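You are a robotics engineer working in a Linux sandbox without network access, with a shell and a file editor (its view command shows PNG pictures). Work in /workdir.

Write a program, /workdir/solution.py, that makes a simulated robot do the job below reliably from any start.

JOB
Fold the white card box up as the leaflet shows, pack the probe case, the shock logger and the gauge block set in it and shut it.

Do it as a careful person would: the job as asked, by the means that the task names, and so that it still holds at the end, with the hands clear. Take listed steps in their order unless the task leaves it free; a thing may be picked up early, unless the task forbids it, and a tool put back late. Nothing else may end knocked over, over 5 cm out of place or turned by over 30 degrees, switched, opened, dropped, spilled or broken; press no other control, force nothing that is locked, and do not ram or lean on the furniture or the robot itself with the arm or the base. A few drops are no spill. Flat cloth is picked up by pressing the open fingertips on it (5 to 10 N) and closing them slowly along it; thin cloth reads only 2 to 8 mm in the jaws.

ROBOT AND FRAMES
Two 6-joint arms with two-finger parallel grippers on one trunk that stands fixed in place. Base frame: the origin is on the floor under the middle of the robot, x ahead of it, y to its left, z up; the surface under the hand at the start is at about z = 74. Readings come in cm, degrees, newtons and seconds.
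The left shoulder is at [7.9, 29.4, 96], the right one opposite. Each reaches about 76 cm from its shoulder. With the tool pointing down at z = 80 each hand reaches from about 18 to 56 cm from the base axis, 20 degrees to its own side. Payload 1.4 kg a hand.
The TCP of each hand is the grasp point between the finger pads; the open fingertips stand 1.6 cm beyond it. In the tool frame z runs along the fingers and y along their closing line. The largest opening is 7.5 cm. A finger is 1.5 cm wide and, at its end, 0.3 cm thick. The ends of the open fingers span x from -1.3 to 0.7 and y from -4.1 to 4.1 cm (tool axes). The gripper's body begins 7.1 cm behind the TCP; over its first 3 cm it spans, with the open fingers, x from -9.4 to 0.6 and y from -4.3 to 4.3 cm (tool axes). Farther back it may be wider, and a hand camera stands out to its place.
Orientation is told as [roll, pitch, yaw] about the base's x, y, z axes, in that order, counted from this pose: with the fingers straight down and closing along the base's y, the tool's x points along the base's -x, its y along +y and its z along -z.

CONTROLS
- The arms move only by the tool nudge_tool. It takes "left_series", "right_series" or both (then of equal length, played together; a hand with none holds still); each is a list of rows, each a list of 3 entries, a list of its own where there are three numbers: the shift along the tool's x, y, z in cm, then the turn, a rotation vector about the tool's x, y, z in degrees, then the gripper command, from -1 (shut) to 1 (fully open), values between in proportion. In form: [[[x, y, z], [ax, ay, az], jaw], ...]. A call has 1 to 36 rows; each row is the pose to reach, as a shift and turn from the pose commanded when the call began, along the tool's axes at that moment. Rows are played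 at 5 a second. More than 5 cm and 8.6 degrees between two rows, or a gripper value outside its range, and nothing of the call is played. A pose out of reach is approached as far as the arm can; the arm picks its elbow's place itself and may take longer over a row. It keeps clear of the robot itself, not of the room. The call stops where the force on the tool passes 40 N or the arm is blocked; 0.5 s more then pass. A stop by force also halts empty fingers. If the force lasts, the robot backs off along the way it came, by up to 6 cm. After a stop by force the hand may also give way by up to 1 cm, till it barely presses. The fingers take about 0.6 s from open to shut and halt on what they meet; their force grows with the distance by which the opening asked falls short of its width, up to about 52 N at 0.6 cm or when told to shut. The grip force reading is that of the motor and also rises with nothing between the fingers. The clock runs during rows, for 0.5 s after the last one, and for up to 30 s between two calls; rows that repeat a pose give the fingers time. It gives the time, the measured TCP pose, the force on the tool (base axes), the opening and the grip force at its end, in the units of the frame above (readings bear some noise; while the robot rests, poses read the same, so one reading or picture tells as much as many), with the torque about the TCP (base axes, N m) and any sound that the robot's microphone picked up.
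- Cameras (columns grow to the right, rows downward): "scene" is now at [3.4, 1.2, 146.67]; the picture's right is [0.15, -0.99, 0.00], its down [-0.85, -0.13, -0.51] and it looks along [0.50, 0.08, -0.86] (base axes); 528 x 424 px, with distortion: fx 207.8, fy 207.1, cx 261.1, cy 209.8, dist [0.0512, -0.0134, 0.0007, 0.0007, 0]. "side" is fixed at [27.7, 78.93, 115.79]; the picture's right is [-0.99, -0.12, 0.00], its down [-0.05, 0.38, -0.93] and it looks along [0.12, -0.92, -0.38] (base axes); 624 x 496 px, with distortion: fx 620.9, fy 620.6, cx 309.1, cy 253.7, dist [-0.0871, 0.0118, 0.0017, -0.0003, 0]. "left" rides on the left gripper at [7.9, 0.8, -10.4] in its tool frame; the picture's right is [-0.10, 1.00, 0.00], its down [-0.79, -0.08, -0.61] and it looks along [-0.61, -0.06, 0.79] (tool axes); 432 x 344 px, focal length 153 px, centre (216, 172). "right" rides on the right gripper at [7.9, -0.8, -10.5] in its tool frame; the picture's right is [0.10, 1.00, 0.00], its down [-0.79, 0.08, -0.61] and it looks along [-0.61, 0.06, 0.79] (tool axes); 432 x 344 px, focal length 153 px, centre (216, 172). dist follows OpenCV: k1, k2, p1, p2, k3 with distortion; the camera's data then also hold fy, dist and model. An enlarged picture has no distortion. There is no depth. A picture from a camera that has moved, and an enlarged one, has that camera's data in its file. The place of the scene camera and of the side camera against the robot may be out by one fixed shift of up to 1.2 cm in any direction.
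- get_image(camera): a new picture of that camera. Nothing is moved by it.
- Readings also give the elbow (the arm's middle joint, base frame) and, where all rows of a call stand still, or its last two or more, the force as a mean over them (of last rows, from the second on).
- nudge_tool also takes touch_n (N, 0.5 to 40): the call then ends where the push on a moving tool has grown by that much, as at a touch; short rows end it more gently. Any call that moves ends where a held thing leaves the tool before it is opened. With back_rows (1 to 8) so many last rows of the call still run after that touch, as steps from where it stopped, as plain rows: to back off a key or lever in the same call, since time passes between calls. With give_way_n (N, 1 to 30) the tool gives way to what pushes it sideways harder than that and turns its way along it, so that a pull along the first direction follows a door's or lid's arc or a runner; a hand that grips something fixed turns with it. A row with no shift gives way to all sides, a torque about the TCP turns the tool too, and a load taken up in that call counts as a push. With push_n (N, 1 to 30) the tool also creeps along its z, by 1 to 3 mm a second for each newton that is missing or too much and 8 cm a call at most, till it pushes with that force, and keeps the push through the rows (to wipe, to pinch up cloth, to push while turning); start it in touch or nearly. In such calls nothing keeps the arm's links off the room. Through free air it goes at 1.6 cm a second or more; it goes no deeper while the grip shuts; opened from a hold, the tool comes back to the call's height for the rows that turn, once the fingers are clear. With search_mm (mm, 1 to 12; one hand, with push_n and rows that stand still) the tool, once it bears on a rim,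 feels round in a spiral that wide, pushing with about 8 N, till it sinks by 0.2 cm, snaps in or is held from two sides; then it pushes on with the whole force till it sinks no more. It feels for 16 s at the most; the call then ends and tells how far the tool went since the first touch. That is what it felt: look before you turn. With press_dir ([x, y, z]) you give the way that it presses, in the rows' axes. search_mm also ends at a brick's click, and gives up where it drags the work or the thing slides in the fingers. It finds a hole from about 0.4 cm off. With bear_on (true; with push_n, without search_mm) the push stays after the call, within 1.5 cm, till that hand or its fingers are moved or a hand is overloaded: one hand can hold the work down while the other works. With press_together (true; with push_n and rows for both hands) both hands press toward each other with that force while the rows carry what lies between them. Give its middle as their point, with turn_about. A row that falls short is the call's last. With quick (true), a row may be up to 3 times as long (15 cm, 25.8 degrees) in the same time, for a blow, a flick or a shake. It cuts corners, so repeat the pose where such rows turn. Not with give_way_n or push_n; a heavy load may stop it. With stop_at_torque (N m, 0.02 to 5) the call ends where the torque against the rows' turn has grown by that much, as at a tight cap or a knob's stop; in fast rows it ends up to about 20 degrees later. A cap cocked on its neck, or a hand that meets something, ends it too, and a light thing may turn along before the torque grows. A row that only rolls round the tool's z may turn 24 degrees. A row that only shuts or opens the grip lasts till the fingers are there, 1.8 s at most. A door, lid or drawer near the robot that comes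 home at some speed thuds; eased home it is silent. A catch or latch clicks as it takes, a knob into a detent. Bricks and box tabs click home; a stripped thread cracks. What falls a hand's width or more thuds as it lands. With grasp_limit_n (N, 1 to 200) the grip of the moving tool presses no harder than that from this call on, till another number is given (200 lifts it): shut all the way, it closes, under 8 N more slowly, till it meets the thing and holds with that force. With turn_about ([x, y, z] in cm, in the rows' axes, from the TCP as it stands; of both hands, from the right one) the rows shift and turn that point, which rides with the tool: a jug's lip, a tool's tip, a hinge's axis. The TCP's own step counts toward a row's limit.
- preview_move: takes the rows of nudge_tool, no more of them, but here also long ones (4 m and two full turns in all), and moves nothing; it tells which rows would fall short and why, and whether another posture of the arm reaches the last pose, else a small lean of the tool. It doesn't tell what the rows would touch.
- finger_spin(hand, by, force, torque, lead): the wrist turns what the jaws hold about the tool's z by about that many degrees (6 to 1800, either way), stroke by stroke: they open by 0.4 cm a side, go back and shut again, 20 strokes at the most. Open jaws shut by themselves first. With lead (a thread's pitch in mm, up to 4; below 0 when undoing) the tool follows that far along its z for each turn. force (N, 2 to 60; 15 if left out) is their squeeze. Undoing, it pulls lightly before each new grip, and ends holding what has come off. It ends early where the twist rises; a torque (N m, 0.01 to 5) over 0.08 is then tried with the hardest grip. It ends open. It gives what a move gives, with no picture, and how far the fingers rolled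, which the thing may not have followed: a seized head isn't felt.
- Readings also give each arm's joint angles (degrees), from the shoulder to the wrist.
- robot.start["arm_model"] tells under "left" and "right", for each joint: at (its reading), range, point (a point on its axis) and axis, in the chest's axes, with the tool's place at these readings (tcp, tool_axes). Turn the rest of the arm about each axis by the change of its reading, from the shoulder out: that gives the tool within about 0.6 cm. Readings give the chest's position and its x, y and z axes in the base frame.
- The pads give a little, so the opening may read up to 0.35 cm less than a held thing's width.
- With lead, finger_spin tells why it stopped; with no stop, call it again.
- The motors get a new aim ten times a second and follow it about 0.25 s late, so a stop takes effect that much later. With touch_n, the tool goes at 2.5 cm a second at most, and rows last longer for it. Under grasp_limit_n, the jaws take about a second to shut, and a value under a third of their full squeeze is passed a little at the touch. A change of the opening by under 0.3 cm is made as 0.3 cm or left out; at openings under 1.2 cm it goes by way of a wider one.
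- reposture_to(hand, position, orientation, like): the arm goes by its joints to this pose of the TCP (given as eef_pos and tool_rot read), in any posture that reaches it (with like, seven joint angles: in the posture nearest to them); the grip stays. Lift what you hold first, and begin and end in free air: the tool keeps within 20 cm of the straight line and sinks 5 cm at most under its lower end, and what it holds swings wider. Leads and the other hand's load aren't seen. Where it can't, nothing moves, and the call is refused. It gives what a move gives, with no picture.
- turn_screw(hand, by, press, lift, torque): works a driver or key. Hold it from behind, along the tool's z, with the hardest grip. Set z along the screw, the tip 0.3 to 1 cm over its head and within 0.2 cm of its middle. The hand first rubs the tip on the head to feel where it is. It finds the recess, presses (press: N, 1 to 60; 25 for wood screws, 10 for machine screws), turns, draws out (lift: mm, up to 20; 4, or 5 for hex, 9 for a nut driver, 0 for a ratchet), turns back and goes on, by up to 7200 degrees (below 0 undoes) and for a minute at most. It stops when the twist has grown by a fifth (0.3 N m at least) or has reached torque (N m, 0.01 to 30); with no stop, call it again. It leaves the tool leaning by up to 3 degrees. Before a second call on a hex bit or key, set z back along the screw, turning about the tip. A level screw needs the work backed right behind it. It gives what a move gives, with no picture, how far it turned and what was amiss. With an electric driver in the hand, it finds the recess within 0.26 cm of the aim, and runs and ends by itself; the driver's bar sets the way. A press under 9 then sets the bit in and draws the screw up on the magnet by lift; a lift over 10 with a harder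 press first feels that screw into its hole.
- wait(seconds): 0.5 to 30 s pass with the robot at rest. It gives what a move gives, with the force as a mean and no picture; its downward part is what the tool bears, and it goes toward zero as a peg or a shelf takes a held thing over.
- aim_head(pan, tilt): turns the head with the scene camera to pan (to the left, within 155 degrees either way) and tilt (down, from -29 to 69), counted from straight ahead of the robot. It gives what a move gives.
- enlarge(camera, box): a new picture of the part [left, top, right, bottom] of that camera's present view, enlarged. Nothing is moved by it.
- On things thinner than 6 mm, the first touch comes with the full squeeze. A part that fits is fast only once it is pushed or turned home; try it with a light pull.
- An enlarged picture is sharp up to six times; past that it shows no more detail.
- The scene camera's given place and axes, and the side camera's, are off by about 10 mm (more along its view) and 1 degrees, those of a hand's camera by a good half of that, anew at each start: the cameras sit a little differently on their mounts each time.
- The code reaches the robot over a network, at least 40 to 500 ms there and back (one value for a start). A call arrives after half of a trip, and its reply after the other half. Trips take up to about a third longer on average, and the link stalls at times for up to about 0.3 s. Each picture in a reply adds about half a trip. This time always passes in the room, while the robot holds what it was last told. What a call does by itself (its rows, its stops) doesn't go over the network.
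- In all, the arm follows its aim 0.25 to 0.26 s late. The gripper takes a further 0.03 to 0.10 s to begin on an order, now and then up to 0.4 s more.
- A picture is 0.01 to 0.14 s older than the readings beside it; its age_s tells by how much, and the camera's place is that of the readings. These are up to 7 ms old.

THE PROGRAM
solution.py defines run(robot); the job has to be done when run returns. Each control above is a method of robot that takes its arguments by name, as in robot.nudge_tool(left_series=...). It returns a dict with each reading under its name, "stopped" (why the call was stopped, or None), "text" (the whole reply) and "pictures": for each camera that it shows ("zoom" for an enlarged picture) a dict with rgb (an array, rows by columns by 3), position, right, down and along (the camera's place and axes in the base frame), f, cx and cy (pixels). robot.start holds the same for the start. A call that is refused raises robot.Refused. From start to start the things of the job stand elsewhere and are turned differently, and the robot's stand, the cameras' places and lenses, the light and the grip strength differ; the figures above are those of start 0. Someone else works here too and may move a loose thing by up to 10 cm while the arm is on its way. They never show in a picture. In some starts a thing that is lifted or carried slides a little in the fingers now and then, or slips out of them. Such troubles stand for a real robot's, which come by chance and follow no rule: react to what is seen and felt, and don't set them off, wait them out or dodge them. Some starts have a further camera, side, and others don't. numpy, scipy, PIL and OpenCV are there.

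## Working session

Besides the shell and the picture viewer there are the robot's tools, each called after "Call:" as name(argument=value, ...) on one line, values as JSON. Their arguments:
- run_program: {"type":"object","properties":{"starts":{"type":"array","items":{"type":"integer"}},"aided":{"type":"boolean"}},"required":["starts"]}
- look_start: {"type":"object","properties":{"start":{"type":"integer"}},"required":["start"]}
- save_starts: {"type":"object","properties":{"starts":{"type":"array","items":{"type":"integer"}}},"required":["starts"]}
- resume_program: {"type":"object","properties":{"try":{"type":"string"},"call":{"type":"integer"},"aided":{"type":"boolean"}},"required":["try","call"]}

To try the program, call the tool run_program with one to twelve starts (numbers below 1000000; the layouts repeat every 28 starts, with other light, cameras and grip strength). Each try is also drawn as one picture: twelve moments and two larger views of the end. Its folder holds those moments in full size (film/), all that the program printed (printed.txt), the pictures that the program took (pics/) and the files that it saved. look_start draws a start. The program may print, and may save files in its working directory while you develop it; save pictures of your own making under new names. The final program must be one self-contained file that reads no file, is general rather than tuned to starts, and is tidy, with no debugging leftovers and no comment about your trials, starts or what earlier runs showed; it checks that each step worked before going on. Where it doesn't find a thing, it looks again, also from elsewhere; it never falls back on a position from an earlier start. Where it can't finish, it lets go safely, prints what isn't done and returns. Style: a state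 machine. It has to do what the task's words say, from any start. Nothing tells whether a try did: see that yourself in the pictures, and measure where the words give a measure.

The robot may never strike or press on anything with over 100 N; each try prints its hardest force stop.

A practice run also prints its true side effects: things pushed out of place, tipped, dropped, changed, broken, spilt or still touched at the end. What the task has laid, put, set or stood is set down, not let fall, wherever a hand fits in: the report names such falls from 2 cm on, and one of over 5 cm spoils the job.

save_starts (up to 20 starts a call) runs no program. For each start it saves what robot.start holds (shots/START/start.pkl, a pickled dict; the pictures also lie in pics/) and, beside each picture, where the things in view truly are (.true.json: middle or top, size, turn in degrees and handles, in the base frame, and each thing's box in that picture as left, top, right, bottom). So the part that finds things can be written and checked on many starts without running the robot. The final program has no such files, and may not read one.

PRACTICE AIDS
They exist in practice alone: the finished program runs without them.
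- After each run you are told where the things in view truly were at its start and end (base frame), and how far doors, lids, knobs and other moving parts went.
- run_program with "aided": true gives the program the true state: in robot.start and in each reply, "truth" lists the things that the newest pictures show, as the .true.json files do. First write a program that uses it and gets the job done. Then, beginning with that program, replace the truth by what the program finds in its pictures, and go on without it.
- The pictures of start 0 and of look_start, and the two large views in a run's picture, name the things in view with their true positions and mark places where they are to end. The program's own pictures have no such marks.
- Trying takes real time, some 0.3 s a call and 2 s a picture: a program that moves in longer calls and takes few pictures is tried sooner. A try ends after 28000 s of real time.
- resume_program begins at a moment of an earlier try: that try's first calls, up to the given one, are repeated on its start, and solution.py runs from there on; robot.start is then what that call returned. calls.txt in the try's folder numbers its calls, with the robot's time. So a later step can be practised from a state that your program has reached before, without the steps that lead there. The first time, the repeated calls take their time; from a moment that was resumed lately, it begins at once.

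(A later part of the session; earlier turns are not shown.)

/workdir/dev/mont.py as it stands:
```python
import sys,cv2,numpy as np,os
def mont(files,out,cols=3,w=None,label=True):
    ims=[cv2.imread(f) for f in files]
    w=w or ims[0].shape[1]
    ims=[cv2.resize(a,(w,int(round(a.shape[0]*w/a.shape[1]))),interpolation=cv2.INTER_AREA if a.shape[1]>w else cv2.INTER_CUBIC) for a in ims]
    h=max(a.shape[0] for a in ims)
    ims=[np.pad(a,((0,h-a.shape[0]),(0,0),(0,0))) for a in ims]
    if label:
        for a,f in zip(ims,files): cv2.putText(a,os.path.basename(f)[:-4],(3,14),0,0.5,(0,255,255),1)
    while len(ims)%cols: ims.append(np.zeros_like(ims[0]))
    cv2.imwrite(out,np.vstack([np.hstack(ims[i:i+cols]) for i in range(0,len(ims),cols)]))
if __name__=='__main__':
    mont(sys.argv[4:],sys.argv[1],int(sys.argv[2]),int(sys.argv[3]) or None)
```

View /tmp/a.png

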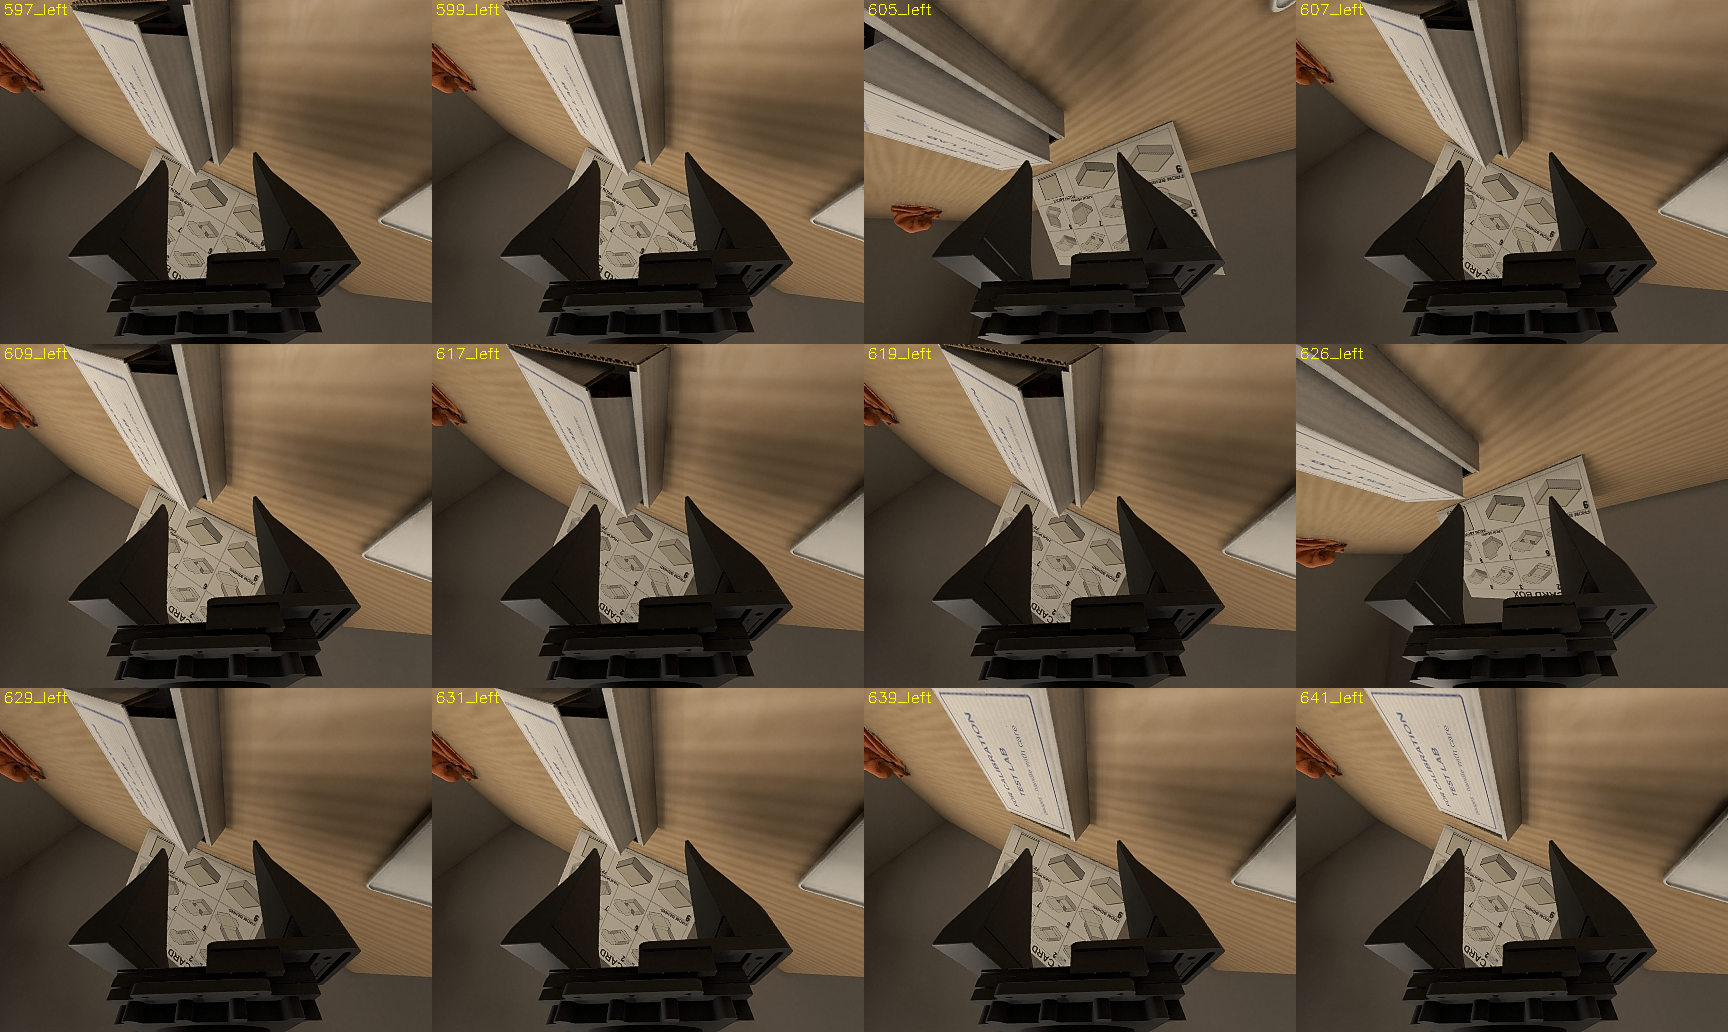

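Call:
run_program(starts=[124,125,126,127,128,129,130,131,132,133,134,135])

```text
start 124: the program ran to its end; ended at 1141 s after 512 calls; force stops 0; side effects: none; picture: runs/098_start124/film.png
truly, at the start (base frame, cm): white card box middle [39.9, -6.8, 74.1], turned 165.0 degrees; probe case middle [47.3, 26.3, 75.4], turned 174.0 degrees; white card box inside top [39.9, -7.0, 74.3], turned 165.0 degrees; shock logger middle [47.7, 34.0, 75.4], turned -179.0 degrees; gauge block set middle [47.0, 18.6, 75.3], turned 179.0 degrees; white card box right side middle [28.7, -3.8, 74.1], turned to 0.0 degrees (shut 90.0, open 0.0); white card box right back ear middle [25.9, -14.0, 74.1], turned to 0.0 degrees (shut 90.0, open 0.0); white card box back wall middle [37.1, -17.1, 74.1], turned to -0.0 degrees (shut 90.0, open 0.0); goods tray middle [47.3, 26.3, 74.5], turned 177.0 degrees; white card box right front ear middle [31.6, 6.6, 74.1], turned to -0.0 degrees (shut 90.0, open 0.0); white card box front wall middle [42.7, 3.4, 74.1], turned to -0.0 degrees (shut 90.0, open 0.0); white card box inner wall middle [44.2, 8.7, 74.1], turned to 0.0 degrees (shut 90.0, open 0.0); white card box right lid wing middle [24.1, -24.3, 74.1], turned to 0.0 degrees (shut 90.0, open 0.0); white card box lid middle [34.4, -26.8, 74.1], turned to 0.0 degrees (shut 90.0, open 0.0); white card box left side middle [51.1, -9.9, 74.1], turned to 0.0 degrees (shut 90.0, open 0.0); white card box wall top middle [43.5, 6.1, 74.1], turned to -0.0 degrees (shut 90.0, open 0.0)
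truly, at the end (base frame, cm): white card box middle [42.3, -10.8, 74.1], turned -176.0 degrees; probe case middle [48.0, -10.7, 75.3], turned 93.0 degrees; white card box inside top [42.3, -11.0, 74.3], turned -176.0 degrees; shock logger middle [43.2, -10.3, 75.3], turned 91.0 degrees; gauge block set middle [37.2, -10.2, 75.2], turned 94.0 degrees; goods tray middle [47.3, 26.3, 74.5], turned 177.0 degrees
truly, parts that move: white card box right side turns from 90 (shut) to 0 (open) degrees: 0 at the start, 0 to 148.7 on the way, 89.5 at the end; white card box right back ear turns from 90 (shut) to 0 (open) degrees: 0 at the start, -29.7 to 153.9 on the way, 90.4 at the end; white card box back wall turns from 90 (shut) to 0 (open) degrees: -0 at the start, -0.3 to 90.5 on the way, 87.6 at the end; white card box right front ear turns from 90 (shut) to 0 (open) degrees: -0 at the start, -29.2 to 152.7 on the way, 89.6 at the end; white card box front wall turns from 90 (shut) to 0 (open) degrees: -0 at the start, -0.1 to 90.6 on the way, 89.5 at the end; white card box inner wall turns from 90 (shut) to 0 (open) degrees: 0 at the start, -1.3 to 105.5 on the way, 96.6 at the end; white card box right lid wing turns from 90 (shut) to 0 (open) degrees: 0 at the start, 0 to 158.7 on the way, 93.5 at the end; white card box lid turns from 90 (shut) to 0 (open) degrees: 0 at the start, -0.2 to 93.4 on the way, 93.4 at the end
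The box is folded, packed and shut.

start 125: the program ran to its end; ended at 1324 s after 536 calls; force stops 2, the hardest at 40 N; side effects: none; picture: runs/098_start125/film.png
truly, at the start (base frame, cm): white card box middle [40.3, -15.3, 74.1], turned -169.0 degrees; probe case middle [37.5, 17.8, 75.4], turned -98.0 degrees; white card box inside top [40.3, -15.5, 74.3], turned -169.0 degrees; shock logger middle [29.8, 18.5, 75.4], turned -91.0 degrees; gauge block set middle [45.1, 17.2, 75.3], turned -93.0 degrees; white card box right front ear middle [26.8, -7.1, 74.1], turned to -0.0 degrees (shut 90.0, open 0.0); white card box front wall middle [38.2, -4.9, 74.1], turned to -0.0 degrees (shut 90.0, open 0.0); white card box right side middle [28.9, -17.6, 74.1], turned to 0.0 degrees (shut 90.0, open 0.0); white card box wall top middle [37.6, -2.2, 74.1], turned to -0.0 degrees (shut 90.0, open 0.0); white card box inner wall middle [37.1, 0.5, 74.1], turned to 0.0 degrees (shut 90.0, open 0.0); white card box right back ear middle [31.0, -28.0, 74.1], turned to 0.0 degrees (shut 90.0, open 0.0); white card box left front ear middle [49.5, -2.5, 74.1], turned to -0.0 degrees (shut 90.0, open 0.0); goods tray middle [37.5, 17.8, 74.5], turned -95.0 degrees; white card box back wall middle [42.4, -25.7, 74.1], turned to -0.0 degrees (shut 90.0, open 0.0); white card box left side middle [51.6, -13.0, 74.1], turned to 0.0 degrees (shut 90.0, open 0.0); white card box left back ear middle [53.7, -23.4, 74.1], turned to 0.0 degrees (shut 90.0, open 0.0)
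truly, at the end (base frame, cm): white card box middle [41.6, -10.1, 74.1], turned -179.0 degrees; probe case middle [47.3, -10.7, 75.3], turned -90.0 degrees; white card box inside top [41.6, -10.2, 74.3], turned -179.0 degrees; shock logger middle [42.4, -9.8, 75.3], turned -89.0 degrees; gauge block set middle [36.7, -9.5, 75.2], turned -88.0 degrees; goods tray middle [37.5, 17.8, 74.5], turned -95.0 degrees
truly, parts that move: white card box right front ear turns from 90 (shut) to 0 (open) degrees: -0 at the start, -29.1 to 150.5 on the way, 89.6 at the end; white card box front wall turns from 90 (shut) to 0 (open) degrees: -0 at the start, -0.1 to 90.5 on the way, 89.5 at the end; white card box right side turns from 90 (shut) to 0 (open) degrees: 0 at the start, 0 to 148.7 on the way, 89.5 at the end; white card box wall top turns from 90 (shut) to 0 (open) degrees: -0 at the start, -0.3 to 98.2 on the way, 82.6 at the end; white card box inner wall turns from 90 (shut) to 0 (open) degrees: 0 at the start, -0.9 to 108.9 on the way, 96.5 at the end; white card box right back ear turns from 90 (shut) to 0 (open) degrees: 0 at the start, -29.7 to 152.9 on the way, 90.2 at the end; white card box left front ear turns from 90 (shut) to 0 (open) degrees: -0 at the start, -38.7 to 155.2 on the way, 89.6 at the end; white card box back wall turns from 90 (shut) to 0 (open) degrees: -0 at the start, -0.2 to 90.5 on the way, 88 at the end
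The box is folded, packed and shut.

start 126: the program ran to its end; ended at 1443 s after 617 calls; force stops 0; side effects: none; picture: runs/098_start126/film.png
truly, at the start (base frame, cm): white card box middle [38.5, -20.0, 74.1], turned -165.0 degrees; probe case middle [46.0, 12.6, 75.4], turned 82.0 degrees; white card box inside top [38.5, -20.2, 74.3], turned -165.0 degrees; shock logger middle [53.6, 11.9, 75.4], turned 89.0 degrees; gauge block set middle [38.3, 13.3, 75.3], turned 87.0 degrees; white card box right side middle [27.3, -23.0, 74.1], turned to 0.0 degrees (shut 90.0, open 0.0); white card box front wall middle [35.8, -9.8, 74.1], turned to -0.0 degrees (shut 90.0, open 0.0); white card box wall top middle [35.0, -7.1, 74.1], turned to -0.0 degrees (shut 90.0, open 0.0); white card box right front ear middle [24.5, -12.6, 74.1], turned to -0.0 degrees (shut 90.0, open 0.0); white card box back wall middle [41.2, -30.3, 74.1], turned to -0.0 degrees (shut 90.0, open 0.0); white card box inner wall middle [34.3, -4.4, 74.1], turned to -0.0 degrees (shut 90.0, open 0.0); white card box left side middle [49.7, -17.0, 74.1], turned to 0.0 degrees (shut 90.0, open 0.0); white card box right back ear middle [30.0, -33.2, 74.1], turned to 0.0 degrees (shut 90.0, open 0.0); white card box left front ear middle [46.9, -6.7, 74.1], turned to -0.0 degrees (shut 90.0, open 0.0); white card box left back ear middle [52.4, -27.3, 74.1], turned to 0.0 degrees (shut 90.0, open 0.0); white card box lid middle [43.8, -40.1, 74.1], turned to 0.0 degrees (shut 90.0, open 0.0)
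truly, at the end (base frame, cm): white card box middle [40.8, -8.3, 74.1], turned -176.0 degrees; probe case middle [46.1, -9.0, 75.3], turned 94.0 degrees; white card box inside top [40.9, -8.4, 74.3], turned -176.0 degrees; shock logger middle [41.4, -7.4, 75.3], turned 95.0 degrees; gauge block set middle [35.7, -8.5, 75.2], turned 94.0 degrees
truly, parts that move: white card box right side turns from 90 (shut) to 0 (open) degrees: 0 at the start, 0 to 148.3 on the way, 89.6 at the end; white card box front wall turns from 90 (shut) to 0 (open) degrees: -0 at the start, -0.1 to 90.5 on the way, 89.5 at the end; white card box wall top turns from 90 (shut) to 0 (open) degrees: -0 at the start, -0.3 to 98.2 on the way, 83.1 at the end; white card box right front ear turns from 90 (shut) to 0 (open) degrees: -0 at the start, -27.8 to 157.5 on the way, 89.6 at the end; white card box back wall turns from 90 (shut) to 0 (open) degrees: -0 at the start, -1 to 90.5 on the way, 87.5 at the end; white card box inner wall turns from 90 (shut) to 0 (open) degrees: -0 at the start, -1.1 to 107.5 on the way, 96 at the end; white card box left side turns from 90 (shut) to 0 (open) degrees: 0 at the start, 0 to 156.6 on the way, 89.7 at the end; white card box right back ear turns from 90 (shut) to 0 (open) degrees: 0 at the start, -28.2 to 151.6 on the way, 89.9 at the end
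The box is folded, packed and shut.

start 127: the program ran to its end; ended at 1246 s after 556 calls; force stops 0; side effects: none; picture: runs/098_start127/film.png
truly, at the start (base frame, cm): white card box middle [42.9, -13.9, 74.1], turned 169.0 degrees; probe case middle [54.1, 21.4, 75.4], turned 84.0 degrees; white card box inside top [42.9, -14.0, 74.3], turned 169.0 degrees; shock logger middle [61.8, 21.0, 75.4], turned 91.0 degrees; gauge block set middle [46.4, 21.8, 75.3], turned 89.0 degrees; white card box right side middle [31.5, -11.6, 74.1], turned to 0.0 degrees (shut 90.0, open 0.0); white card box right front ear middle [33.6, -1.1, 74.1], turned to -0.0 degrees (shut 90.0, open 0.0); white card box front wall middle [45.0, -3.4, 74.1], turned to -0.0 degrees (shut 90.0, open 0.0); white card box right back ear middle [29.5, -22.0, 74.1], turned to 0.0 degrees (shut 90.0, open 0.0); white card box wall top middle [45.5, -0.7, 74.1], turned to -0.0 degrees (shut 90.0, open 0.0); white card box inner wall middle [46.0, 2.0, 74.1], turned to 0.0 degrees (shut 90.0, open 0.0); white card box back wall middle [40.9, -24.3, 74.1], turned to -0.0 degrees (shut 90.0, open 0.0); white card box left side middle [54.3, -16.1, 74.1], turned to 0.0 degrees (shut 90.0, open 0.0); white card box left front ear middle [56.4, -5.5, 74.1], turned to -0.0 degrees (shut 90.0, open 0.0); white card box right lid wing middle [28.5, -32.5, 74.1], turned to 0.0 degrees (shut 90.0, open 0.0); white card box lid middle [38.9, -34.2, 74.1], turned to 0.0 degrees (shut 90.0, open 0.0)
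truly, at the end (base frame, cm): white card box middle [41.1, -9.6, 74.1], turned -178.0 degrees; probe case middle [46.8, -10.7, 75.3], turned 91.0 degrees; white card box inside top [41.1, -9.8, 74.3], turned -178.0 degrees; shock logger middle [41.9, -9.4, 75.3], turned 90.0 degrees; gauge block set middle [36.0, -9.7, 75.2], turned 92.0 degrees
truly, parts that move: white card box right side turns from 90 (shut) to 0 (open) degrees: 0 at the start, 0 to 148.7 on the way, 89.6 at the end; white card box right front ear turns from 90 (shut) to 0 (open) degrees: -0 at the start, -29 to 149.9 on the way, 89.6 at the end; white card box front wall turns from 90 (shut) to 0 (open) degrees: -0 at the start, -0.2 to 90.6 on the way, 89.5 at the end; white card box right back ear turns from 90 (shut) to 0 (open) degrees: 0 at the start, -29.6 to 156.7 on the way, 90.9 at the end; white card box wall top turns from 90 (shut) to 0 (open) degrees: -0 at the start, -0.3 to 97.4 on the way, 80.3 at the end; white card box inner wall turns from 90 (shut) to 0 (open) degrees: 0 at the start, -1.1 to 109.2 on the way, 98.8 at the end; white card box back wall turns from 90 (shut) to 0 (open) degrees: -0 at the start, -0.6 to 90.6 on the way, 87.7 at the end; white card box left side turns from 90 (shut) to 0 (open) degrees: 0 at the start, 0 to 142.2 on the way, 89.6 at the end
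The box is folded, packed and shut.

start 128: the program ran to its end; ended at 1448 s after 629 calls; force stops 1, the hardest at 40 N; side effects: none; picture: runs/098_start128/film.png
truly, at the start (base frame, cm): white card box middle [32.5, -22.8, 74.1], turned -174.0 degrees; probe case middle [31.3, 12.7, 75.4], turned -97.0 degrees; white card box inside top [32.6, -23.0, 74.3], turned -174.0 degrees; shock logger middle [23.6, 13.2, 75.4], turned -90.0 degrees; gauge block set middle [39.0, 12.2, 75.3], turned -92.0 degrees; goods tray middle [31.3, 12.7, 74.5], turned -94.0 degrees; white card box front wall middle [31.5, -12.2, 74.1], turned to -0.0 degrees (shut 90.0, open 0.0); white card box wall top middle [31.2, -9.4, 74.1], turned to -0.0 degrees (shut 90.0, open 0.0); white card box inner wall middle [31.0, -6.7, 74.1], turned to 0.0 degrees (shut 90.0, open 0.0); white card box right front ear middle [19.9, -13.2, 74.1], turned to -0.0 degrees (shut 90.0, open 0.0); white card box left front ear middle [43.0, -11.0, 74.1], turned to -0.0 degrees (shut 90.0, open 0.0); white card box right side middle [21.0, -23.9, 74.1], turned to 0.0 degrees (shut 90.0, open 0.0); white card box left side middle [44.1, -21.7, 74.1], turned to 0.0 degrees (shut 90.0, open 0.0); white card box back wall middle [33.6, -33.4, 74.1], turned to -0.0 degrees (shut 90.0, open 0.0); white card box right back ear middle [22.0, -34.4, 74.1], turned to 0.0 degrees (shut 90.0, open 0.0); white card box left back ear middle [45.1, -32.2, 74.1], turned to 0.0 degrees (shut 90.0, open 0.0)
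truly, at the end (base frame, cm): white card box middle [40.2, -9.6, 74.1], turned -179.0 degrees; probe case middle [45.9, -10.4, 75.3], turned -88.0 degrees; white card box inside top [40.2, -9.8, 74.3], turned -179.0 degrees; shock logger middle [41.0, -9.4, 75.3], turned -88.0 degrees; gauge block set middle [35.3, -9.3, 75.2], turned -88.0 degrees; goods tray middle [31.3, 12.7, 74.5], turned -94.0 degrees
truly, parts that move: white card box front wall turns from 90 (shut) to 0 (open) degrees: -0 at the start, -1.7 to 90.6 on the way, 89.5 at the end; white card box wall top turns from 90 (shut) to 0 (open) degrees: -0 at the start, -0.3 to 98.4 on the way, 82.7 at the end; white card box inner wall turns from 90 (shut) to 0 (open) degrees: 0 at the start, -1.2 to 107.7 on the way, 96.4 at the end; white card box right front ear turns from 90 (shut) to 0 (open) degrees: -0 at the start, -25.7 to 152.4 on the way, 89.6 at the end; white card box left front ear turns from 90 (shut) to 0 (open) degrees: -0 at the start, -47.5 to 155.5 on the way, 89.6 at the end; white card box right side turns from 90 (shut) to 0 (open) degrees: 0 at the start, 0 to 147.2 on the way, 89.6 at the end; white card box left side turns from 90 (shut) to 0 (open) degrees: 0 at the start, 0 to 153.7 on the way, 89.8 at the end; white card box back wall turns from 90 (shut) to 0 (open) degrees: -0 at the start, -0.5 to 90.5 on the way, 87.6 at the end
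Could not fold wings and flap: the wing+ does not rise.
The box is folded, packed and shut.

start 129: the program ran to its end; ended at 1217 s after 536 calls; force stops 1, the hardest at 40 N; side effects: none; picture: runs/098_start129/film.png
truly, at the start (base frame, cm): white card box middle [43.5, -19.4, 74.1], turned 169.0 degrees; probe case middle [40.0, 10.8, 75.4], turned -84.0 degrees; white card box inside top [43.5, -19.5, 74.3], turned 169.0 degrees; shock logger middle [32.4, 9.6, 75.4], turned -77.0 degrees; gauge block set middle [47.6, 12.0, 75.3], turned -79.0 degrees; white card box right side middle [32.1, -17.2, 74.1], turned to 0.0 degrees (shut 90.0, open 0.0); white card box right back ear middle [30.1, -27.6, 74.1], turned to 0.0 degrees (shut 90.0, open 0.0); white card box right front ear middle [34.1, -6.6, 74.1], turned to -0.0 degrees (shut 90.0, open 0.0); white card box back wall middle [41.5, -29.8, 74.1], turned to -0.0 degrees (shut 90.0, open 0.0); white card box front wall middle [45.4, -8.9, 74.1], turned to -0.0 degrees (shut 90.0, open 0.0); white card box wall top middle [46.0, -6.2, 74.1], turned to -0.0 degrees (shut 90.0, open 0.0); white card box inner wall middle [46.5, -3.5, 74.1], turned to 0.0 degrees (shut 90.0, open 0.0); white card box right lid wing middle [29.2, -38.1, 74.1], turned to 0.0 degrees (shut 90.0, open 0.0); white card box left side middle [54.9, -21.5, 74.1], turned to 0.0 degrees (shut 90.0, open 0.0); white card box lid middle [39.6, -39.7, 74.1], turned to 0.0 degrees (shut 90.0, open 0.0); white card box left back ear middle [52.9, -31.9, 74.1], turned to 0.0 degrees (shut 90.0, open 0.0)
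truly, at the end (base frame, cm): white card box middle [43.2, -10.8, 74.1], turned 179.0 degrees; probe case middle [48.7, -11.5, 75.3], turned -90.0 degrees; white card box inside top [43.2, -11.0, 74.3], turned 179.0 degrees; shock logger middle [44.0, -10.0, 75.3], turned -91.0 degrees; gauge block set middle [38.4, -10.3, 75.2], turned -90.0 degrees
truly, parts that move: white card box right side turns from 90 (shut) to 0 (open) degrees: 0 at the start, 0 to 148.4 on the way, 89.7 at the end; white card box right back ear turns from 90 (shut) to 0 (open) degrees: 0 at the start, -28.5 to 150.4 on the way, 89.5 at the end; white card box right front ear turns from 90 (shut) to 0 (open) degrees: -0 at the start, -28.1 to 163 on the way, 89.6 at the end; white card box back wall turns from 90 (shut) to 0 (open) degrees: -0 at the start, -0.2 to 90.5 on the way, 87.6 at the end; white card box front wall turns from 90 (shut) to 0 (open) degrees: -0 at the start, -2.8 to 91.3 on the way, 89.5 at the end; white card box wall top turns from 90 (shut) to 0 (open) degrees: -0 at the start, -0.3 to 97.8 on the way, 82.8 at the end; white card box inner wall turns from 90 (shut) to 0 (open) degrees: 0 at the start, -1.3 to 108.2 on the way, 96.3 at the end; white card box right lid wing turns from 90 (shut) to 0 (open) degrees: 0 at the start, 0 to 153 on the way, 89.9 at the end
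The box is folded, packed and shut.

start 130: the program ran to its end; ended at 1115 s after 487 calls; force stops 0; side effects: none; picture: runs/098_start130/film.png
truly, at the start (base frame, cm): white card box middle [41.5, -14.2, 74.1], turned -150.0 degrees; probe case middle [47.4, 23.0, 75.4], turned -100.0 degrees; white card box inside top [41.5, -14.3, 74.3], turned -150.0 degrees; shock logger middle [39.8, 23.9, 75.4], turned -93.0 degrees; gauge block set middle [55.1, 22.0, 75.3], turned -95.0 degrees; white card box right front ear middle [26.1, -10.6, 74.1], turned to -0.0 degrees (shut 90.0, open 0.0); white card box wall top middle [34.8, -2.5, 74.1], turned to -0.0 degrees (shut 90.0, open 0.0); white card box inner wall middle [33.4, -0.1, 74.1], turned to 0.0 degrees (shut 90.0, open 0.0); white card box front wall middle [36.2, -4.9, 74.1], turned to -0.0 degrees (shut 90.0, open 0.0); white card box right side middle [31.4, -19.9, 74.1], turned to 0.0 degrees (shut 90.0, open 0.0); white card box left front ear middle [46.2, 0.9, 74.1], turned to -0.0 degrees (shut 90.0, open 0.0); goods tray middle [47.4, 23.0, 74.5], turned -97.0 degrees; white card box right back ear middle [36.7, -29.1, 74.1], turned to 0.0 degrees (shut 90.0, open 0.0); white card box left side middle [51.5, -8.4, 74.1], turned to 0.0 degrees (shut 90.0, open 0.0); white card box back wall middle [46.7, -23.4, 74.1], turned to -0.0 degrees (shut 90.0, open 0.0); white card box left back ear middle [56.8, -17.6, 74.1], turned to 0.0 degrees (shut 90.0, open 0.0)
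truly, at the end (base frame, cm): white card box middle [40.4, -12.7, 74.1], turned 179.0 degrees; probe case middle [45.8, -13.6, 75.3], turned -90.0 degrees; white card box inside top [40.4, -12.9, 74.3], turned 179.0 degrees; shock logger middle [40.9, -12.4, 75.3], turned -91.0 degrees; gauge block set middle [35.3, -12.4, 75.2], turned -91.0 degrees; goods tray middle [47.4, 23.0, 74.5], turned -97.0 degrees
truly, parts that move: white card box right front ear turns from 90 (shut) to 0 (open) degrees: -0 at the start, -32.4 to 151.7 on the way, 89.6 at the end; white card box wall top turns from 90 (shut) to 0 (open) degrees: -0 at the start, -0.3 to 97.3 on the way, 80.9 at the end; white card box inner wall turns from 90 (shut) to 0 (open) degrees: 0 at the start, -1.1 to 110.6 on the way, 98.1 at the end; white card box front wall turns from 90 (shut) to 0 (open) degrees: -0 at the start, -0.2 to 90.5 on the way, 89.5 at the end; white card box right side turns from 90 (shut) to 0 (open) degrees: 0 at the start, 0 to 149.6 on the way, 89.6 at the end; white card box left front ear turns from 90 (shut) to 0 (open) degrees: -0 at the start, -40 to 152.3 on the way, 89.6 at the end; white card box right back ear turns from 90 (shut) to 0 (open) degrees: 0 at the start, -32.9 to 151.7 on the way, 89.9 at the end; white card box left side turns from 90 (shut) to 0 (open) degrees: 0 at the start, 0 to 151.7 on the way, 89.6 at the end
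The box is folded, packed and shut.

start 131: the program ran to its end; ended at 1080 s after 470 calls; force stops 1, the hardest at 40 N; side effects: none; picture: runs/098_start131/film.png
truly, at the start (base frame, cm): white card box middle [34.5, -22.2, 74.1], turned -162.0 degrees; probe case middle [36.3, 11.8, 75.4], turned 94.0 degrees; white card box inside top [34.6, -22.3, 74.3], turned -162.0 degrees; shock logger middle [43.9, 12.8, 75.4], turned 101.0 degrees; gauge block set middle [28.7, 10.9, 75.3], turned 99.0 degrees; goods tray middle [36.3, 11.8, 74.5], turned 97.0 degrees; white card box front wall middle [31.3, -12.1, 74.1], turned to -0.0 degrees (shut 90.0, open 0.0); white card box wall top middle [30.5, -9.4, 74.1], turned to -0.0 degrees (shut 90.0, open 0.0); white card box right side middle [23.5, -25.7, 74.1], turned to 0.0 degrees (shut 90.0, open 0.0); white card box left side middle [45.6, -18.7, 74.1], turned to 0.0 degrees (shut 90.0, open 0.0); white card box back wall middle [37.8, -32.3, 74.1], turned to -0.0 degrees (shut 90.0, open 0.0); white card box inner wall middle [29.6, -6.8, 74.1], turned to 0.0 degrees (shut 90.0, open 0.0); white card box right front ear middle [20.2, -15.5, 74.1], turned to -0.0 degrees (shut 90.0, open 0.0); white card box left front ear middle [42.3, -8.4, 74.1], turned to -0.0 degrees (shut 90.0, open 0.0); white card box right back ear middle [26.7, -35.8, 74.1], turned to 0.0 degrees (shut 90.0, open 0.0); white card box left back ear middle [48.8, -28.7, 74.1], turned to 0.0 degrees (shut 90.0, open 0.0)
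truly, at the end (base frame, cm): white card box middle [34.7, -22.6, 74.1], turned 177.0 degrees; probe case middle [36.3, 11.8, 75.4], turned 94.0 degrees; white card box inside top [34.7, -22.7, 74.3], turned 177.0 degrees; shock logger middle [43.9, 12.8, 75.4], turned 101.0 degrees; gauge block set middle [28.7, 10.9, 75.3], turned 99.0 degrees; white card box right lid wing middle [22.9, -42.9, 74.2], turned to 0.2 degrees (shut 90.0, open 0.0); white card box lid flap middle [32.9, -52.9, 74.2], turned to 0.4 degrees (shut 90.0, open 0.0); white card box lid middle [33.5, -43.2, 74.2], turned to -0.1 degrees (shut 90.0, open 0.0); white card box right back ear middle [24.3, -32.4, 76.6], turned to -12.9 degrees (shut 90.0, open 0.0); white card box back wall middle [34.1, -33.2, 74.2], turned to 0.1 degrees (shut 90.0, open 0.0); white card box left lid wing middle [44.0, -44.2, 74.2], turned to 0.2 degrees (shut 90.0, open 0.0); white card box right side middle [25.5, -22.0, 76.6], turned to 88.2 degrees (shut 90.0, open 0.0); white card box left back ear middle [44.7, -33.3, 76.6], turned to -32.5 degrees (shut 90.0, open 0.0); goods tray middle [36.3, 11.8, 74.5], turned 97.0 degrees
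truly, parts that move: white card box front wall turns from 90 (shut) to 0 (open) degrees: -0 at the start, -3.3 to 39.6 on the way, 6.7 at the end; white card box wall top turns from 90 (shut) to 0 (open) degrees: -0 at the start, -0.3 to 158.5 on the way, 81.2 at the end; white card box right side turns from 90 (shut) to 0 (open) degrees: 0 at the start, 0 to 148.7 on the way, 88.2 at the end; white card box left side turns from 90 (shut) to 0 (open) degrees: 0 at the start, 0 to 158.2 on the way, 90.2 at the end; white card box back wall turns from 90 (shut) to 0 (open) degrees: -0 at the start, -0.7 to 0.9 on the way, 0.1 at the end; white card box inner wall turns from 90 (shut) to 0 (open) degrees: 0 at the start, -1.2 to 14.1 on the way, -0.8 at the end; white card box right front ear turns from 90 (shut) to 0 (open) degrees: -0 at the start, -29.2 to 155 on the way, 89.3 at the end; white card box left front ear turns from 90 (shut) to 0 (open) degrees: -0 at the start, -61.5 to 154.3 on the way, 92 at the end
Could not roll inner wall: the inner wall does not stay down.
Could not roll inner wall: the inner wall does not stay down.
Could not roll inner wall: the tabs do not click.
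Could not roll inner wall: the inner wall does not stay down.
Not done: roll inner wall, and all steps after it.

start 132: the program ran to its end; ended at 1245 s after 512 calls; force stops 0; side effects: none; picture: runs/098_start132/film.png
truly, at the start (base frame, cm): white card box middle [40.9, -15.5, 74.1], turned -170.0 degrees; probe case middle [40.7, 18.8, 75.4], turned -89.0 degrees; white card box inside top [41.0, -15.7, 74.3], turned -170.0 degrees; shock logger middle [33.0, 18.3, 75.4], turned -82.0 degrees; gauge block set middle [48.4, 19.4, 75.3], turned -84.0 degrees; white card box right front ear middle [27.6, -7.0, 74.1], turned to -0.0 degrees (shut 90.0, open 0.0); white card box right side middle [29.5, -17.6, 74.1], turned to 0.0 degrees (shut 90.0, open 0.0); white card box front wall middle [39.1, -5.1, 74.1], turned to -0.0 degrees (shut 90.0, open 0.0); white card box wall top middle [38.6, -2.3, 74.1], turned to -0.0 degrees (shut 90.0, open 0.0); white card box inner wall middle [38.1, 0.4, 74.1], turned to 0.0 degrees (shut 90.0, open 0.0); white card box right back ear middle [31.4, -28.0, 74.1], turned to 0.0 degrees (shut 90.0, open 0.0); white card box back wall middle [42.8, -26.0, 74.1], turned to -0.0 degrees (shut 90.0, open 0.0); white card box left front ear middle [50.5, -2.9, 74.1], turned to -0.0 degrees (shut 90.0, open 0.0); white card box left side middle [52.4, -13.5, 74.1], turned to 0.0 degrees (shut 90.0, open 0.0); white card box left back ear middle [54.2, -23.9, 74.1], turned to 0.0 degrees (shut 90.0, open 0.0); white card box right lid wing middle [34.2, -38.1, 74.1], turned to 0.0 degrees (shut 90.0, open 0.0)
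truly, at the end (base frame, cm): white card box middle [42.1, -10.8, 74.1], turned -177.0 degrees; probe case middle [47.4, -11.2, 75.3], turned -87.0 degrees; white card box inside top [42.2, -11.0, 74.3], turned -177.0 degrees; shock logger middle [42.5, -10.8, 75.3], turned -87.0 degrees; gauge block set middle [37.0, -10.9, 75.2], turned -87.0 degrees; goods tray middle [40.7, 18.8, 74.5], turned -86.0 degrees
truly, parts that move: white card box right front ear turns from 90 (shut) to 0 (open) degrees: -0 at the start, -27.8 to 158.3 on the way, 89.6 at the end; white card box right side turns from 90 (shut) to 0 (open) degrees: 0 at the start, 0 to 148.2 on the way, 89.7 at the end; white card box front wall turns from 90 (shut) to 0 (open) degrees: -0 at the start, -0.5 to 90.6 on the way, 89.4 at the end; white card box wall top turns from 90 (shut) to 0 (open) degrees: -0 at the start, -0.3 to 98.2 on the way, 83.7 at the end; white card box inner wall turns from 90 (shut) to 0 (open) degrees: 0 at the start, -0.8 to 105.4 on the way, 95.4 at the end; white card box right back ear turns from 90 (shut) to 0 (open) degrees: 0 at the start, -27.9 to 150.1 on the way, 89.4 at the end; white card box back wall turns from 90 (shut) to 0 (open) degrees: -0 at the start, -0.8 to 90.5 on the way, 87.6 at the end; white card box left front ear turns from 90 (shut) to 0 (open) degrees: -0 at the start, -39.9 to 149.8 on the way, 89.6 at the end
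The box is folded, packed and shut.

start 133: the program ran to its end; ended at 1360 s after 559 calls; force stops 0; side effects: none; picture: runs/098_start133/film.png
truly, at the start (base frame, cm): white card box middle [37.4, -18.6, 74.1], turned 149.0 degrees; probe case middle [34.2, 13.3, 75.4], turned -84.0 degrees; white card box inside top [37.3, -18.7, 74.3], turned 149.0 degrees; shock logger middle [26.6, 12.2, 75.4], turned -77.0 degrees; gauge block set middle [41.8, 14.5, 75.3], turned -79.0 degrees; goods tray middle [34.2, 13.3, 74.5], turned -81.0 degrees; white card box back wall middle [31.9, -27.7, 74.1], turned to -0.0 degrees (shut 90.0, open 0.0); white card box right side middle [27.5, -12.6, 74.1], turned to 0.0 degrees (shut 90.0, open 0.0); white card box right back ear middle [22.0, -21.6, 74.1], turned to 0.0 degrees (shut 90.0, open 0.0); white card box left side middle [47.4, -24.6, 74.1], turned to 0.0 degrees (shut 90.0, open 0.0); white card box front wall middle [42.9, -9.5, 74.1], turned to -0.0 degrees (shut 90.0, open 0.0); white card box left back ear middle [41.9, -33.6, 74.1], turned to 0.0 degrees (shut 90.0, open 0.0); white card box right front ear middle [33.0, -3.4, 74.1], turned to -0.0 degrees (shut 90.0, open 0.0); white card box wall top middle [44.3, -7.1, 74.1], turned to -0.0 degrees (shut 90.0, open 0.0); white card box lid middle [26.7, -36.3, 74.1], turned to 0.0 degrees (shut 90.0, open 0.0); white card box left front ear middle [52.9, -15.3, 74.1], turned to -0.0 degrees (shut 90.0, open 0.0)
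truly, at the end (base frame, cm): white card box middle [42.1, -10.9, 74.1], turned 179.0 degrees; probe case middle [47.5, -11.9, 75.3], turned -90.0 degrees; white card box inside top [42.1, -11.1, 74.3], turned 179.0 degrees; shock logger middle [42.8, -10.6, 75.3], turned -91.0 degrees; gauge block set middle [37.4, -10.2, 75.2], turned -91.0 degrees; goods tray middle [34.1, 13.3, 74.5], turned -81.0 degrees
truly, parts that move: white card box back wall turns from 90 (shut) to 0 (open) degrees: -0 at the start, -0.5 to 90.5 on the way, 87.6 at the end; white card box right side turns from 90 (shut) to 0 (open) degrees: 0 at the start, 0 to 148.3 on the way, 89.8 at the end; white card box right back ear turns from 90 (shut) to 0 (open) degrees: 0 at the start, -28.1 to 151 on the way, 89.5 at the end; white card box left side turns from 90 (shut) to 0 (open) degrees: 0 at the start, 0 to 149.4 on the way, 88.8 at the end; white card box front wall turns from 90 (shut) to 0 (open) degrees: -0 at the start, -0.1 to 90.7 on the way, 89.5 at the end; white card box left back ear turns from 90 (shut) to 0 (open) degrees: 0 at the start, -32.3 to 153.4 on the way, 90.1 at the end; white card box right front ear turns from 90 (shut) to 0 (open) degrees: -0 at the start, -27.8 to 150 on the way, 89.6 at the end; white card box wall top turns from 90 (shut) to 0 (open) degrees: -0 at the start, -0.3 to 98.2 on the way, 82.6 at the end
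The box is folded, packed and shut.

start 134: the program ran to its end; ended at 1209 s after 540 calls; force stops 0; side effects: none; picture: runs/098_start134/film.png
truly, at the start (base frame, cm): white card box middle [38.8, -15.6, 74.1], turned 148.0 degrees; probe case middle [39.3, 13.1, 75.4], turned 96.0 degrees; white card box inside top [38.7, -15.7, 74.3], turned 148.0 degrees; shock logger middle [47.0, 14.3, 75.4], turned 103.0 degrees; gauge block set middle [31.7, 11.9, 75.3], turned 101.0 degrees; goods tray middle [39.3, 13.1, 74.5], turned 99.0 degrees; white card box right front ear middle [34.7, -0.3, 74.1], turned to -0.0 degrees (shut 90.0, open 0.0); white card box right side middle [29.0, -9.4, 74.1], turned to 0.0 degrees (shut 90.0, open 0.0); white card box right back ear middle [23.4, -18.4, 74.1], turned to 0.0 degrees (shut 90.0, open 0.0); white card box inner wall middle [47.4, -1.9, 74.1], turned to 0.0 degrees (shut 90.0, open 0.0); white card box wall top middle [45.9, -4.2, 74.1], turned to -0.0 degrees (shut 90.0, open 0.0); white card box back wall middle [33.2, -24.6, 74.1], turned to -0.0 degrees (shut 90.0, open 0.0); white card box front wall middle [44.4, -6.6, 74.1], turned to -0.0 degrees (shut 90.0, open 0.0); white card box right lid wing middle [18.6, -27.8, 74.1], turned to 0.0 degrees (shut 90.0, open 0.0); white card box lid middle [27.8, -33.1, 74.1], turned to 0.0 degrees (shut 90.0, open 0.0); white card box left back ear middle [43.0, -30.7, 74.1], turned to 0.0 degrees (shut 90.0, open 0.0)
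truly, at the end (base frame, cm): white card box middle [42.0, -10.6, 74.1], turned 180.0 degrees; probe case middle [50.1, 14.6, 75.4], turned 96.0 degrees; white card box inside top [42.0, -10.8, 74.3], turned 180.0 degrees; shock logger middle [54.1, 12.6, 75.4], turned 96.0 degrees; gauge block set middle [35.1, 12.2, 75.3], turned 99.0 degrees; white card box lid flap middle [41.9, -31.5, 90.8], turned to 69.3 degrees (shut 90.0, open 0.0); white card box right lid wing middle [33.4, -26.2, 84.7], turned to 96.3 degrees (shut 90.0, open 0.0); white card box lid middle [41.9, -27.4, 83.3], turned to 6.2 degrees (shut 90.0, open 0.0)
truly, parts that move: white card box right front ear turns from 90 (shut) to 0 (open) degrees: -0 at the start, -29.6 to 153.2 on the way, 89.6 at the end; white card box right side turns from 90 (shut) to 0 (open) degrees: 0 at the start, 0 to 148.8 on the way, 88.9 at the end; white card box right back ear turns from 90 (shut) to 0 (open) degrees: 0 at the start, -30.2 to 152.6 on the way, 90.8 at the end; white card box inner wall turns from 90 (shut) to 0 (open) degrees: 0 at the start, -1.3 to 110.9 on the way, 98 at the end; white card box wall top turns from 90 (shut) to 0 (open) degrees: -0 at the start, -0.3 to 97.6 on the way, 81.1 at the end; white card box back wall turns from 90 (shut) to 0 (open) degrees: -0 at the start, -0.5 to 90.5 on the way, 42.8 at the end; white card box front wall turns from 90 (shut) to 0 (open) degrees: -0 at the start, -0.2 to 90.6 on the way, 89.5 at the end; white card box right lid wing turns from 90 (shut) to 0 (open) degrees: 0 at the start, 0 to 162.8 on the way, 96.3 at the end
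Could not pack: the probe case is not in the grip.
Could not pack: the probe case is not in the grip.
Could not pack: the probe case is not in the grip.
Could not pack: the probe case is not in the grip.
Not done: pack, and all steps after it.

start 135: the program ran to its end; ended at 1383 s after 534 calls; force stops 0; side effects: none; picture: runs/098_start135/film.png
truly, at the start (base frame, cm): white card box middle [46.5, -13.2, 74.1], turned 150.0 degrees; probe case middle [46.3, 16.3, 75.4], turned 106.0 degrees; white card box inside top [46.4, -13.3, 74.3], turned 150.0 degrees; shock logger middle [53.5, 18.8, 75.4], turned 113.0 degrees; gauge block set middle [39.0, 13.7, 75.3], turned 111.0 degrees; white card box right back ear middle [31.1, -16.5, 74.1], turned to 0.0 degrees (shut 90.0, open 0.0); white card box right side middle [36.4, -7.4, 74.1], turned to 0.0 degrees (shut 90.0, open 0.0); white card box right lid wing middle [26.8, -26.1, 74.1], turned to 0.0 degrees (shut 90.0, open 0.0); white card box back wall middle [41.2, -22.4, 74.1], turned to -0.0 degrees (shut 90.0, open 0.0); white card box right front ear middle [41.8, 1.9, 74.1], turned to -0.0 degrees (shut 90.0, open 0.0); white card box lid middle [36.1, -31.1, 74.1], turned to 0.0 degrees (shut 90.0, open 0.0); white card box front wall middle [51.8, -3.9, 74.1], turned to -0.0 degrees (shut 90.0, open 0.0); white card box wall top middle [53.2, -1.5, 74.1], turned to -0.0 degrees (shut 90.0, open 0.0); white card box left back ear middle [51.2, -28.1, 74.1], turned to 0.0 degrees (shut 90.0, open 0.0); white card box left side middle [56.5, -18.9, 74.1], turned to 0.0 degrees (shut 90.0, open 0.0); white card box inner wall middle [54.5, 0.9, 74.1], turned to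 -0.0 degrees (shut 90.0, open 0.0)
truly, at the end (base frame, cm): white card box middle [40.0, -10.3, 74.1], turned -177.0 degrees; probe case middle [45.4, -10.6, 75.3], turned 94.0 degrees; white card box inside top [40.0, -10.5, 74.3], turned -177.0 degrees; shock logger middle [40.8, -9.8, 75.3], turned 93.0 degrees; gauge block set middle [34.9, -9.8, 75.2], turned 94.0 degrees
truly, parts that move: white card box right back ear turns from 90 (shut) to 0 (open) degrees: 0 at the start, -39.9 to 157.3 on the way, 90.9 at the end; white card box right side turns from 90 (shut) to 0 (open) degrees: 0 at the start, 0 to 151.4 on the way, 89.6 at the end; white card box right lid wing turns from 90 (shut) to 0 (open) degrees: 0 at the start, 0 to 160.3 on the way, 94.6 at the end; white card box back wall turns from 90 (shut) to 0 (open) degrees: -0 at the start, -0.5 to 90.5 on the way, 87.6 at the end; white card box right front ear turns from 90 (shut) to 0 (open) degrees: -0 at the start, -39.5 to 156.5 on the way, 89.6 at the end; white card box lid turns from 90 (shut) to 0 (open) degrees: 0 at the start, -0.4 to 93.6 on the way, 93.6 at the end; white card box front wall turns from 90 (shut) to 0 (open) degrees: -0 at the start, -0.2 to 90.6 on the way, 89.4 at the end; white card box wall top turns from 90 (shut) to 0 (open) degrees: -0 at the start, -0.5 to 97.6 on the way, 83.5 at the end
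The box is folded, packed and shut.
```

View /workdir/runs/098_start134/film.png

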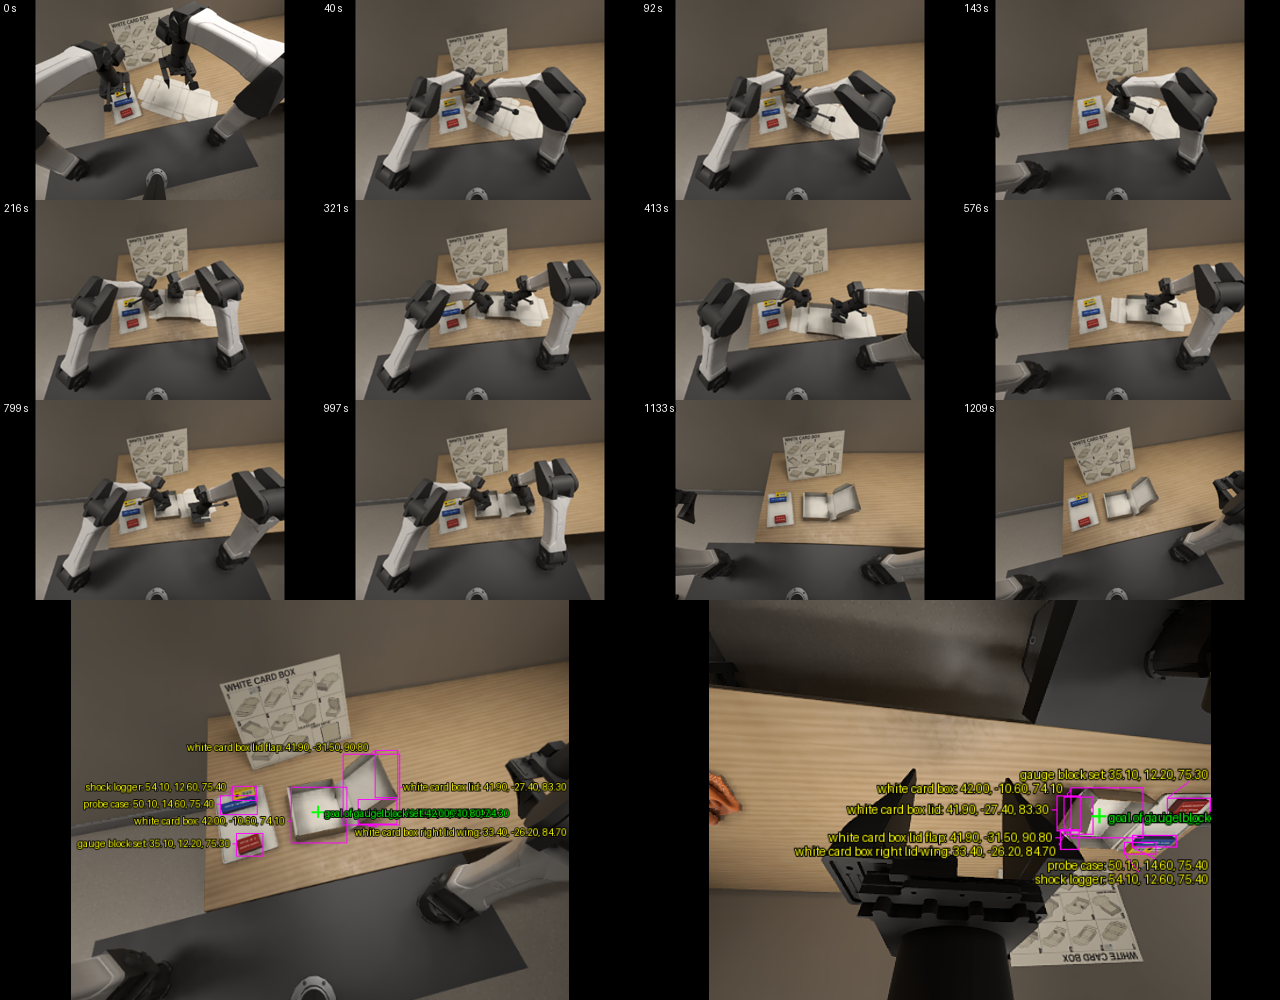

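```bash
cd /workdir; P=runs/098_start134/pics; ls $P | sort -V | grep png | tail -50 | tr '\n' ' '
```

```text
397_right.png 404_right.png 407_right.png 414_right.png 416_right.png 418_right.png 425_right.png 428_right.png 435_right.png 437_right.png 444_right.png 448_right.png 456_right.png 458_right.png 460_right.png 465_right.png 467_right.png 473_right.png 475_right.png 481_right.png 483_right.png 489_right.png 503_left.png 506_left.png 509_left.png 513_left.png 520_scene.png 521_zoom.png 524_left.png 526_left.png 527_left.png 530_left.png 534_left.png 541_scene.png 542_zoom.png 544_left.png 547_left.png 548_left.png 552_left.png 556_left.png 563_scene.png 564_zoom.png 566_left.png 569_left.png 570_left.png 574_left.png 578_left.png 585_scene.png 586_zoom.png 589_left.png 
```

```bash
cd /workdir && P=runs/098_start134/pics; python3 dev/mont.py /tmp/a.png 4 432 $P/{503,506,509,513}_left.png $P/521_zoom.png $P/{524,526,527,530,534}_left.png $P/542_zoom.png $P/552_left.png; ls $P | sort -V | grep png | head -12 | tr '\n' ' '; sed -n 440,475p runs/098_start134/calls.txt | tr '\n' ';'
```

```text
000_left.png 000_right.png 000_scene.png 000_side.png 003_scene.png 004_zoom.png 006_zoom.png 007_right.png 011_zoom.png 012_left.png 015_left.png 019_left.png 440 1038.8 s get_image;441 1041.5 s nudge_tool;442 1043.2 s nudge_tool;443 1044.4 s wait;444 1046.5 s nudge_tool;445 1051.8 s nudge_tool;446 1060.5 s wait;447 1065.0 s nudge_tool;448 1068.1 s nudge_tool;449 1071.4 s nudge_tool;450 1075.3 s nudge_tool;451 1076.5 s wait;452 1077.7 s wait;453 1077.9 s get_image;454 1078.9 s preview_move;455 1082.8 s nudge_tool;456 1083.0 s get_image;457 1083.4 s preview_move;458 1084.9 s nudge_tool;459 1085.0 s get_image;460 1085.4 s preview_move;461 1086.9 s nudge_tool;462 1088.1 s wait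;463 1088.3 s get_image;464 1088.6 s preview_move;465 1089.9 s nudge_tool;466 1093.6 s nudge_tool;467 1095.9 s nudge_tool;468 1100.0 s nudge_tool;469 1101.3 s aim_head;470 1101.4 s get_image;471 1101.7 s enlarge;472 1106.6 s nudge_tool;473 1107.9 s wait;474 1108.1 s get_image;475 1111.7 s nudge_tool;
```

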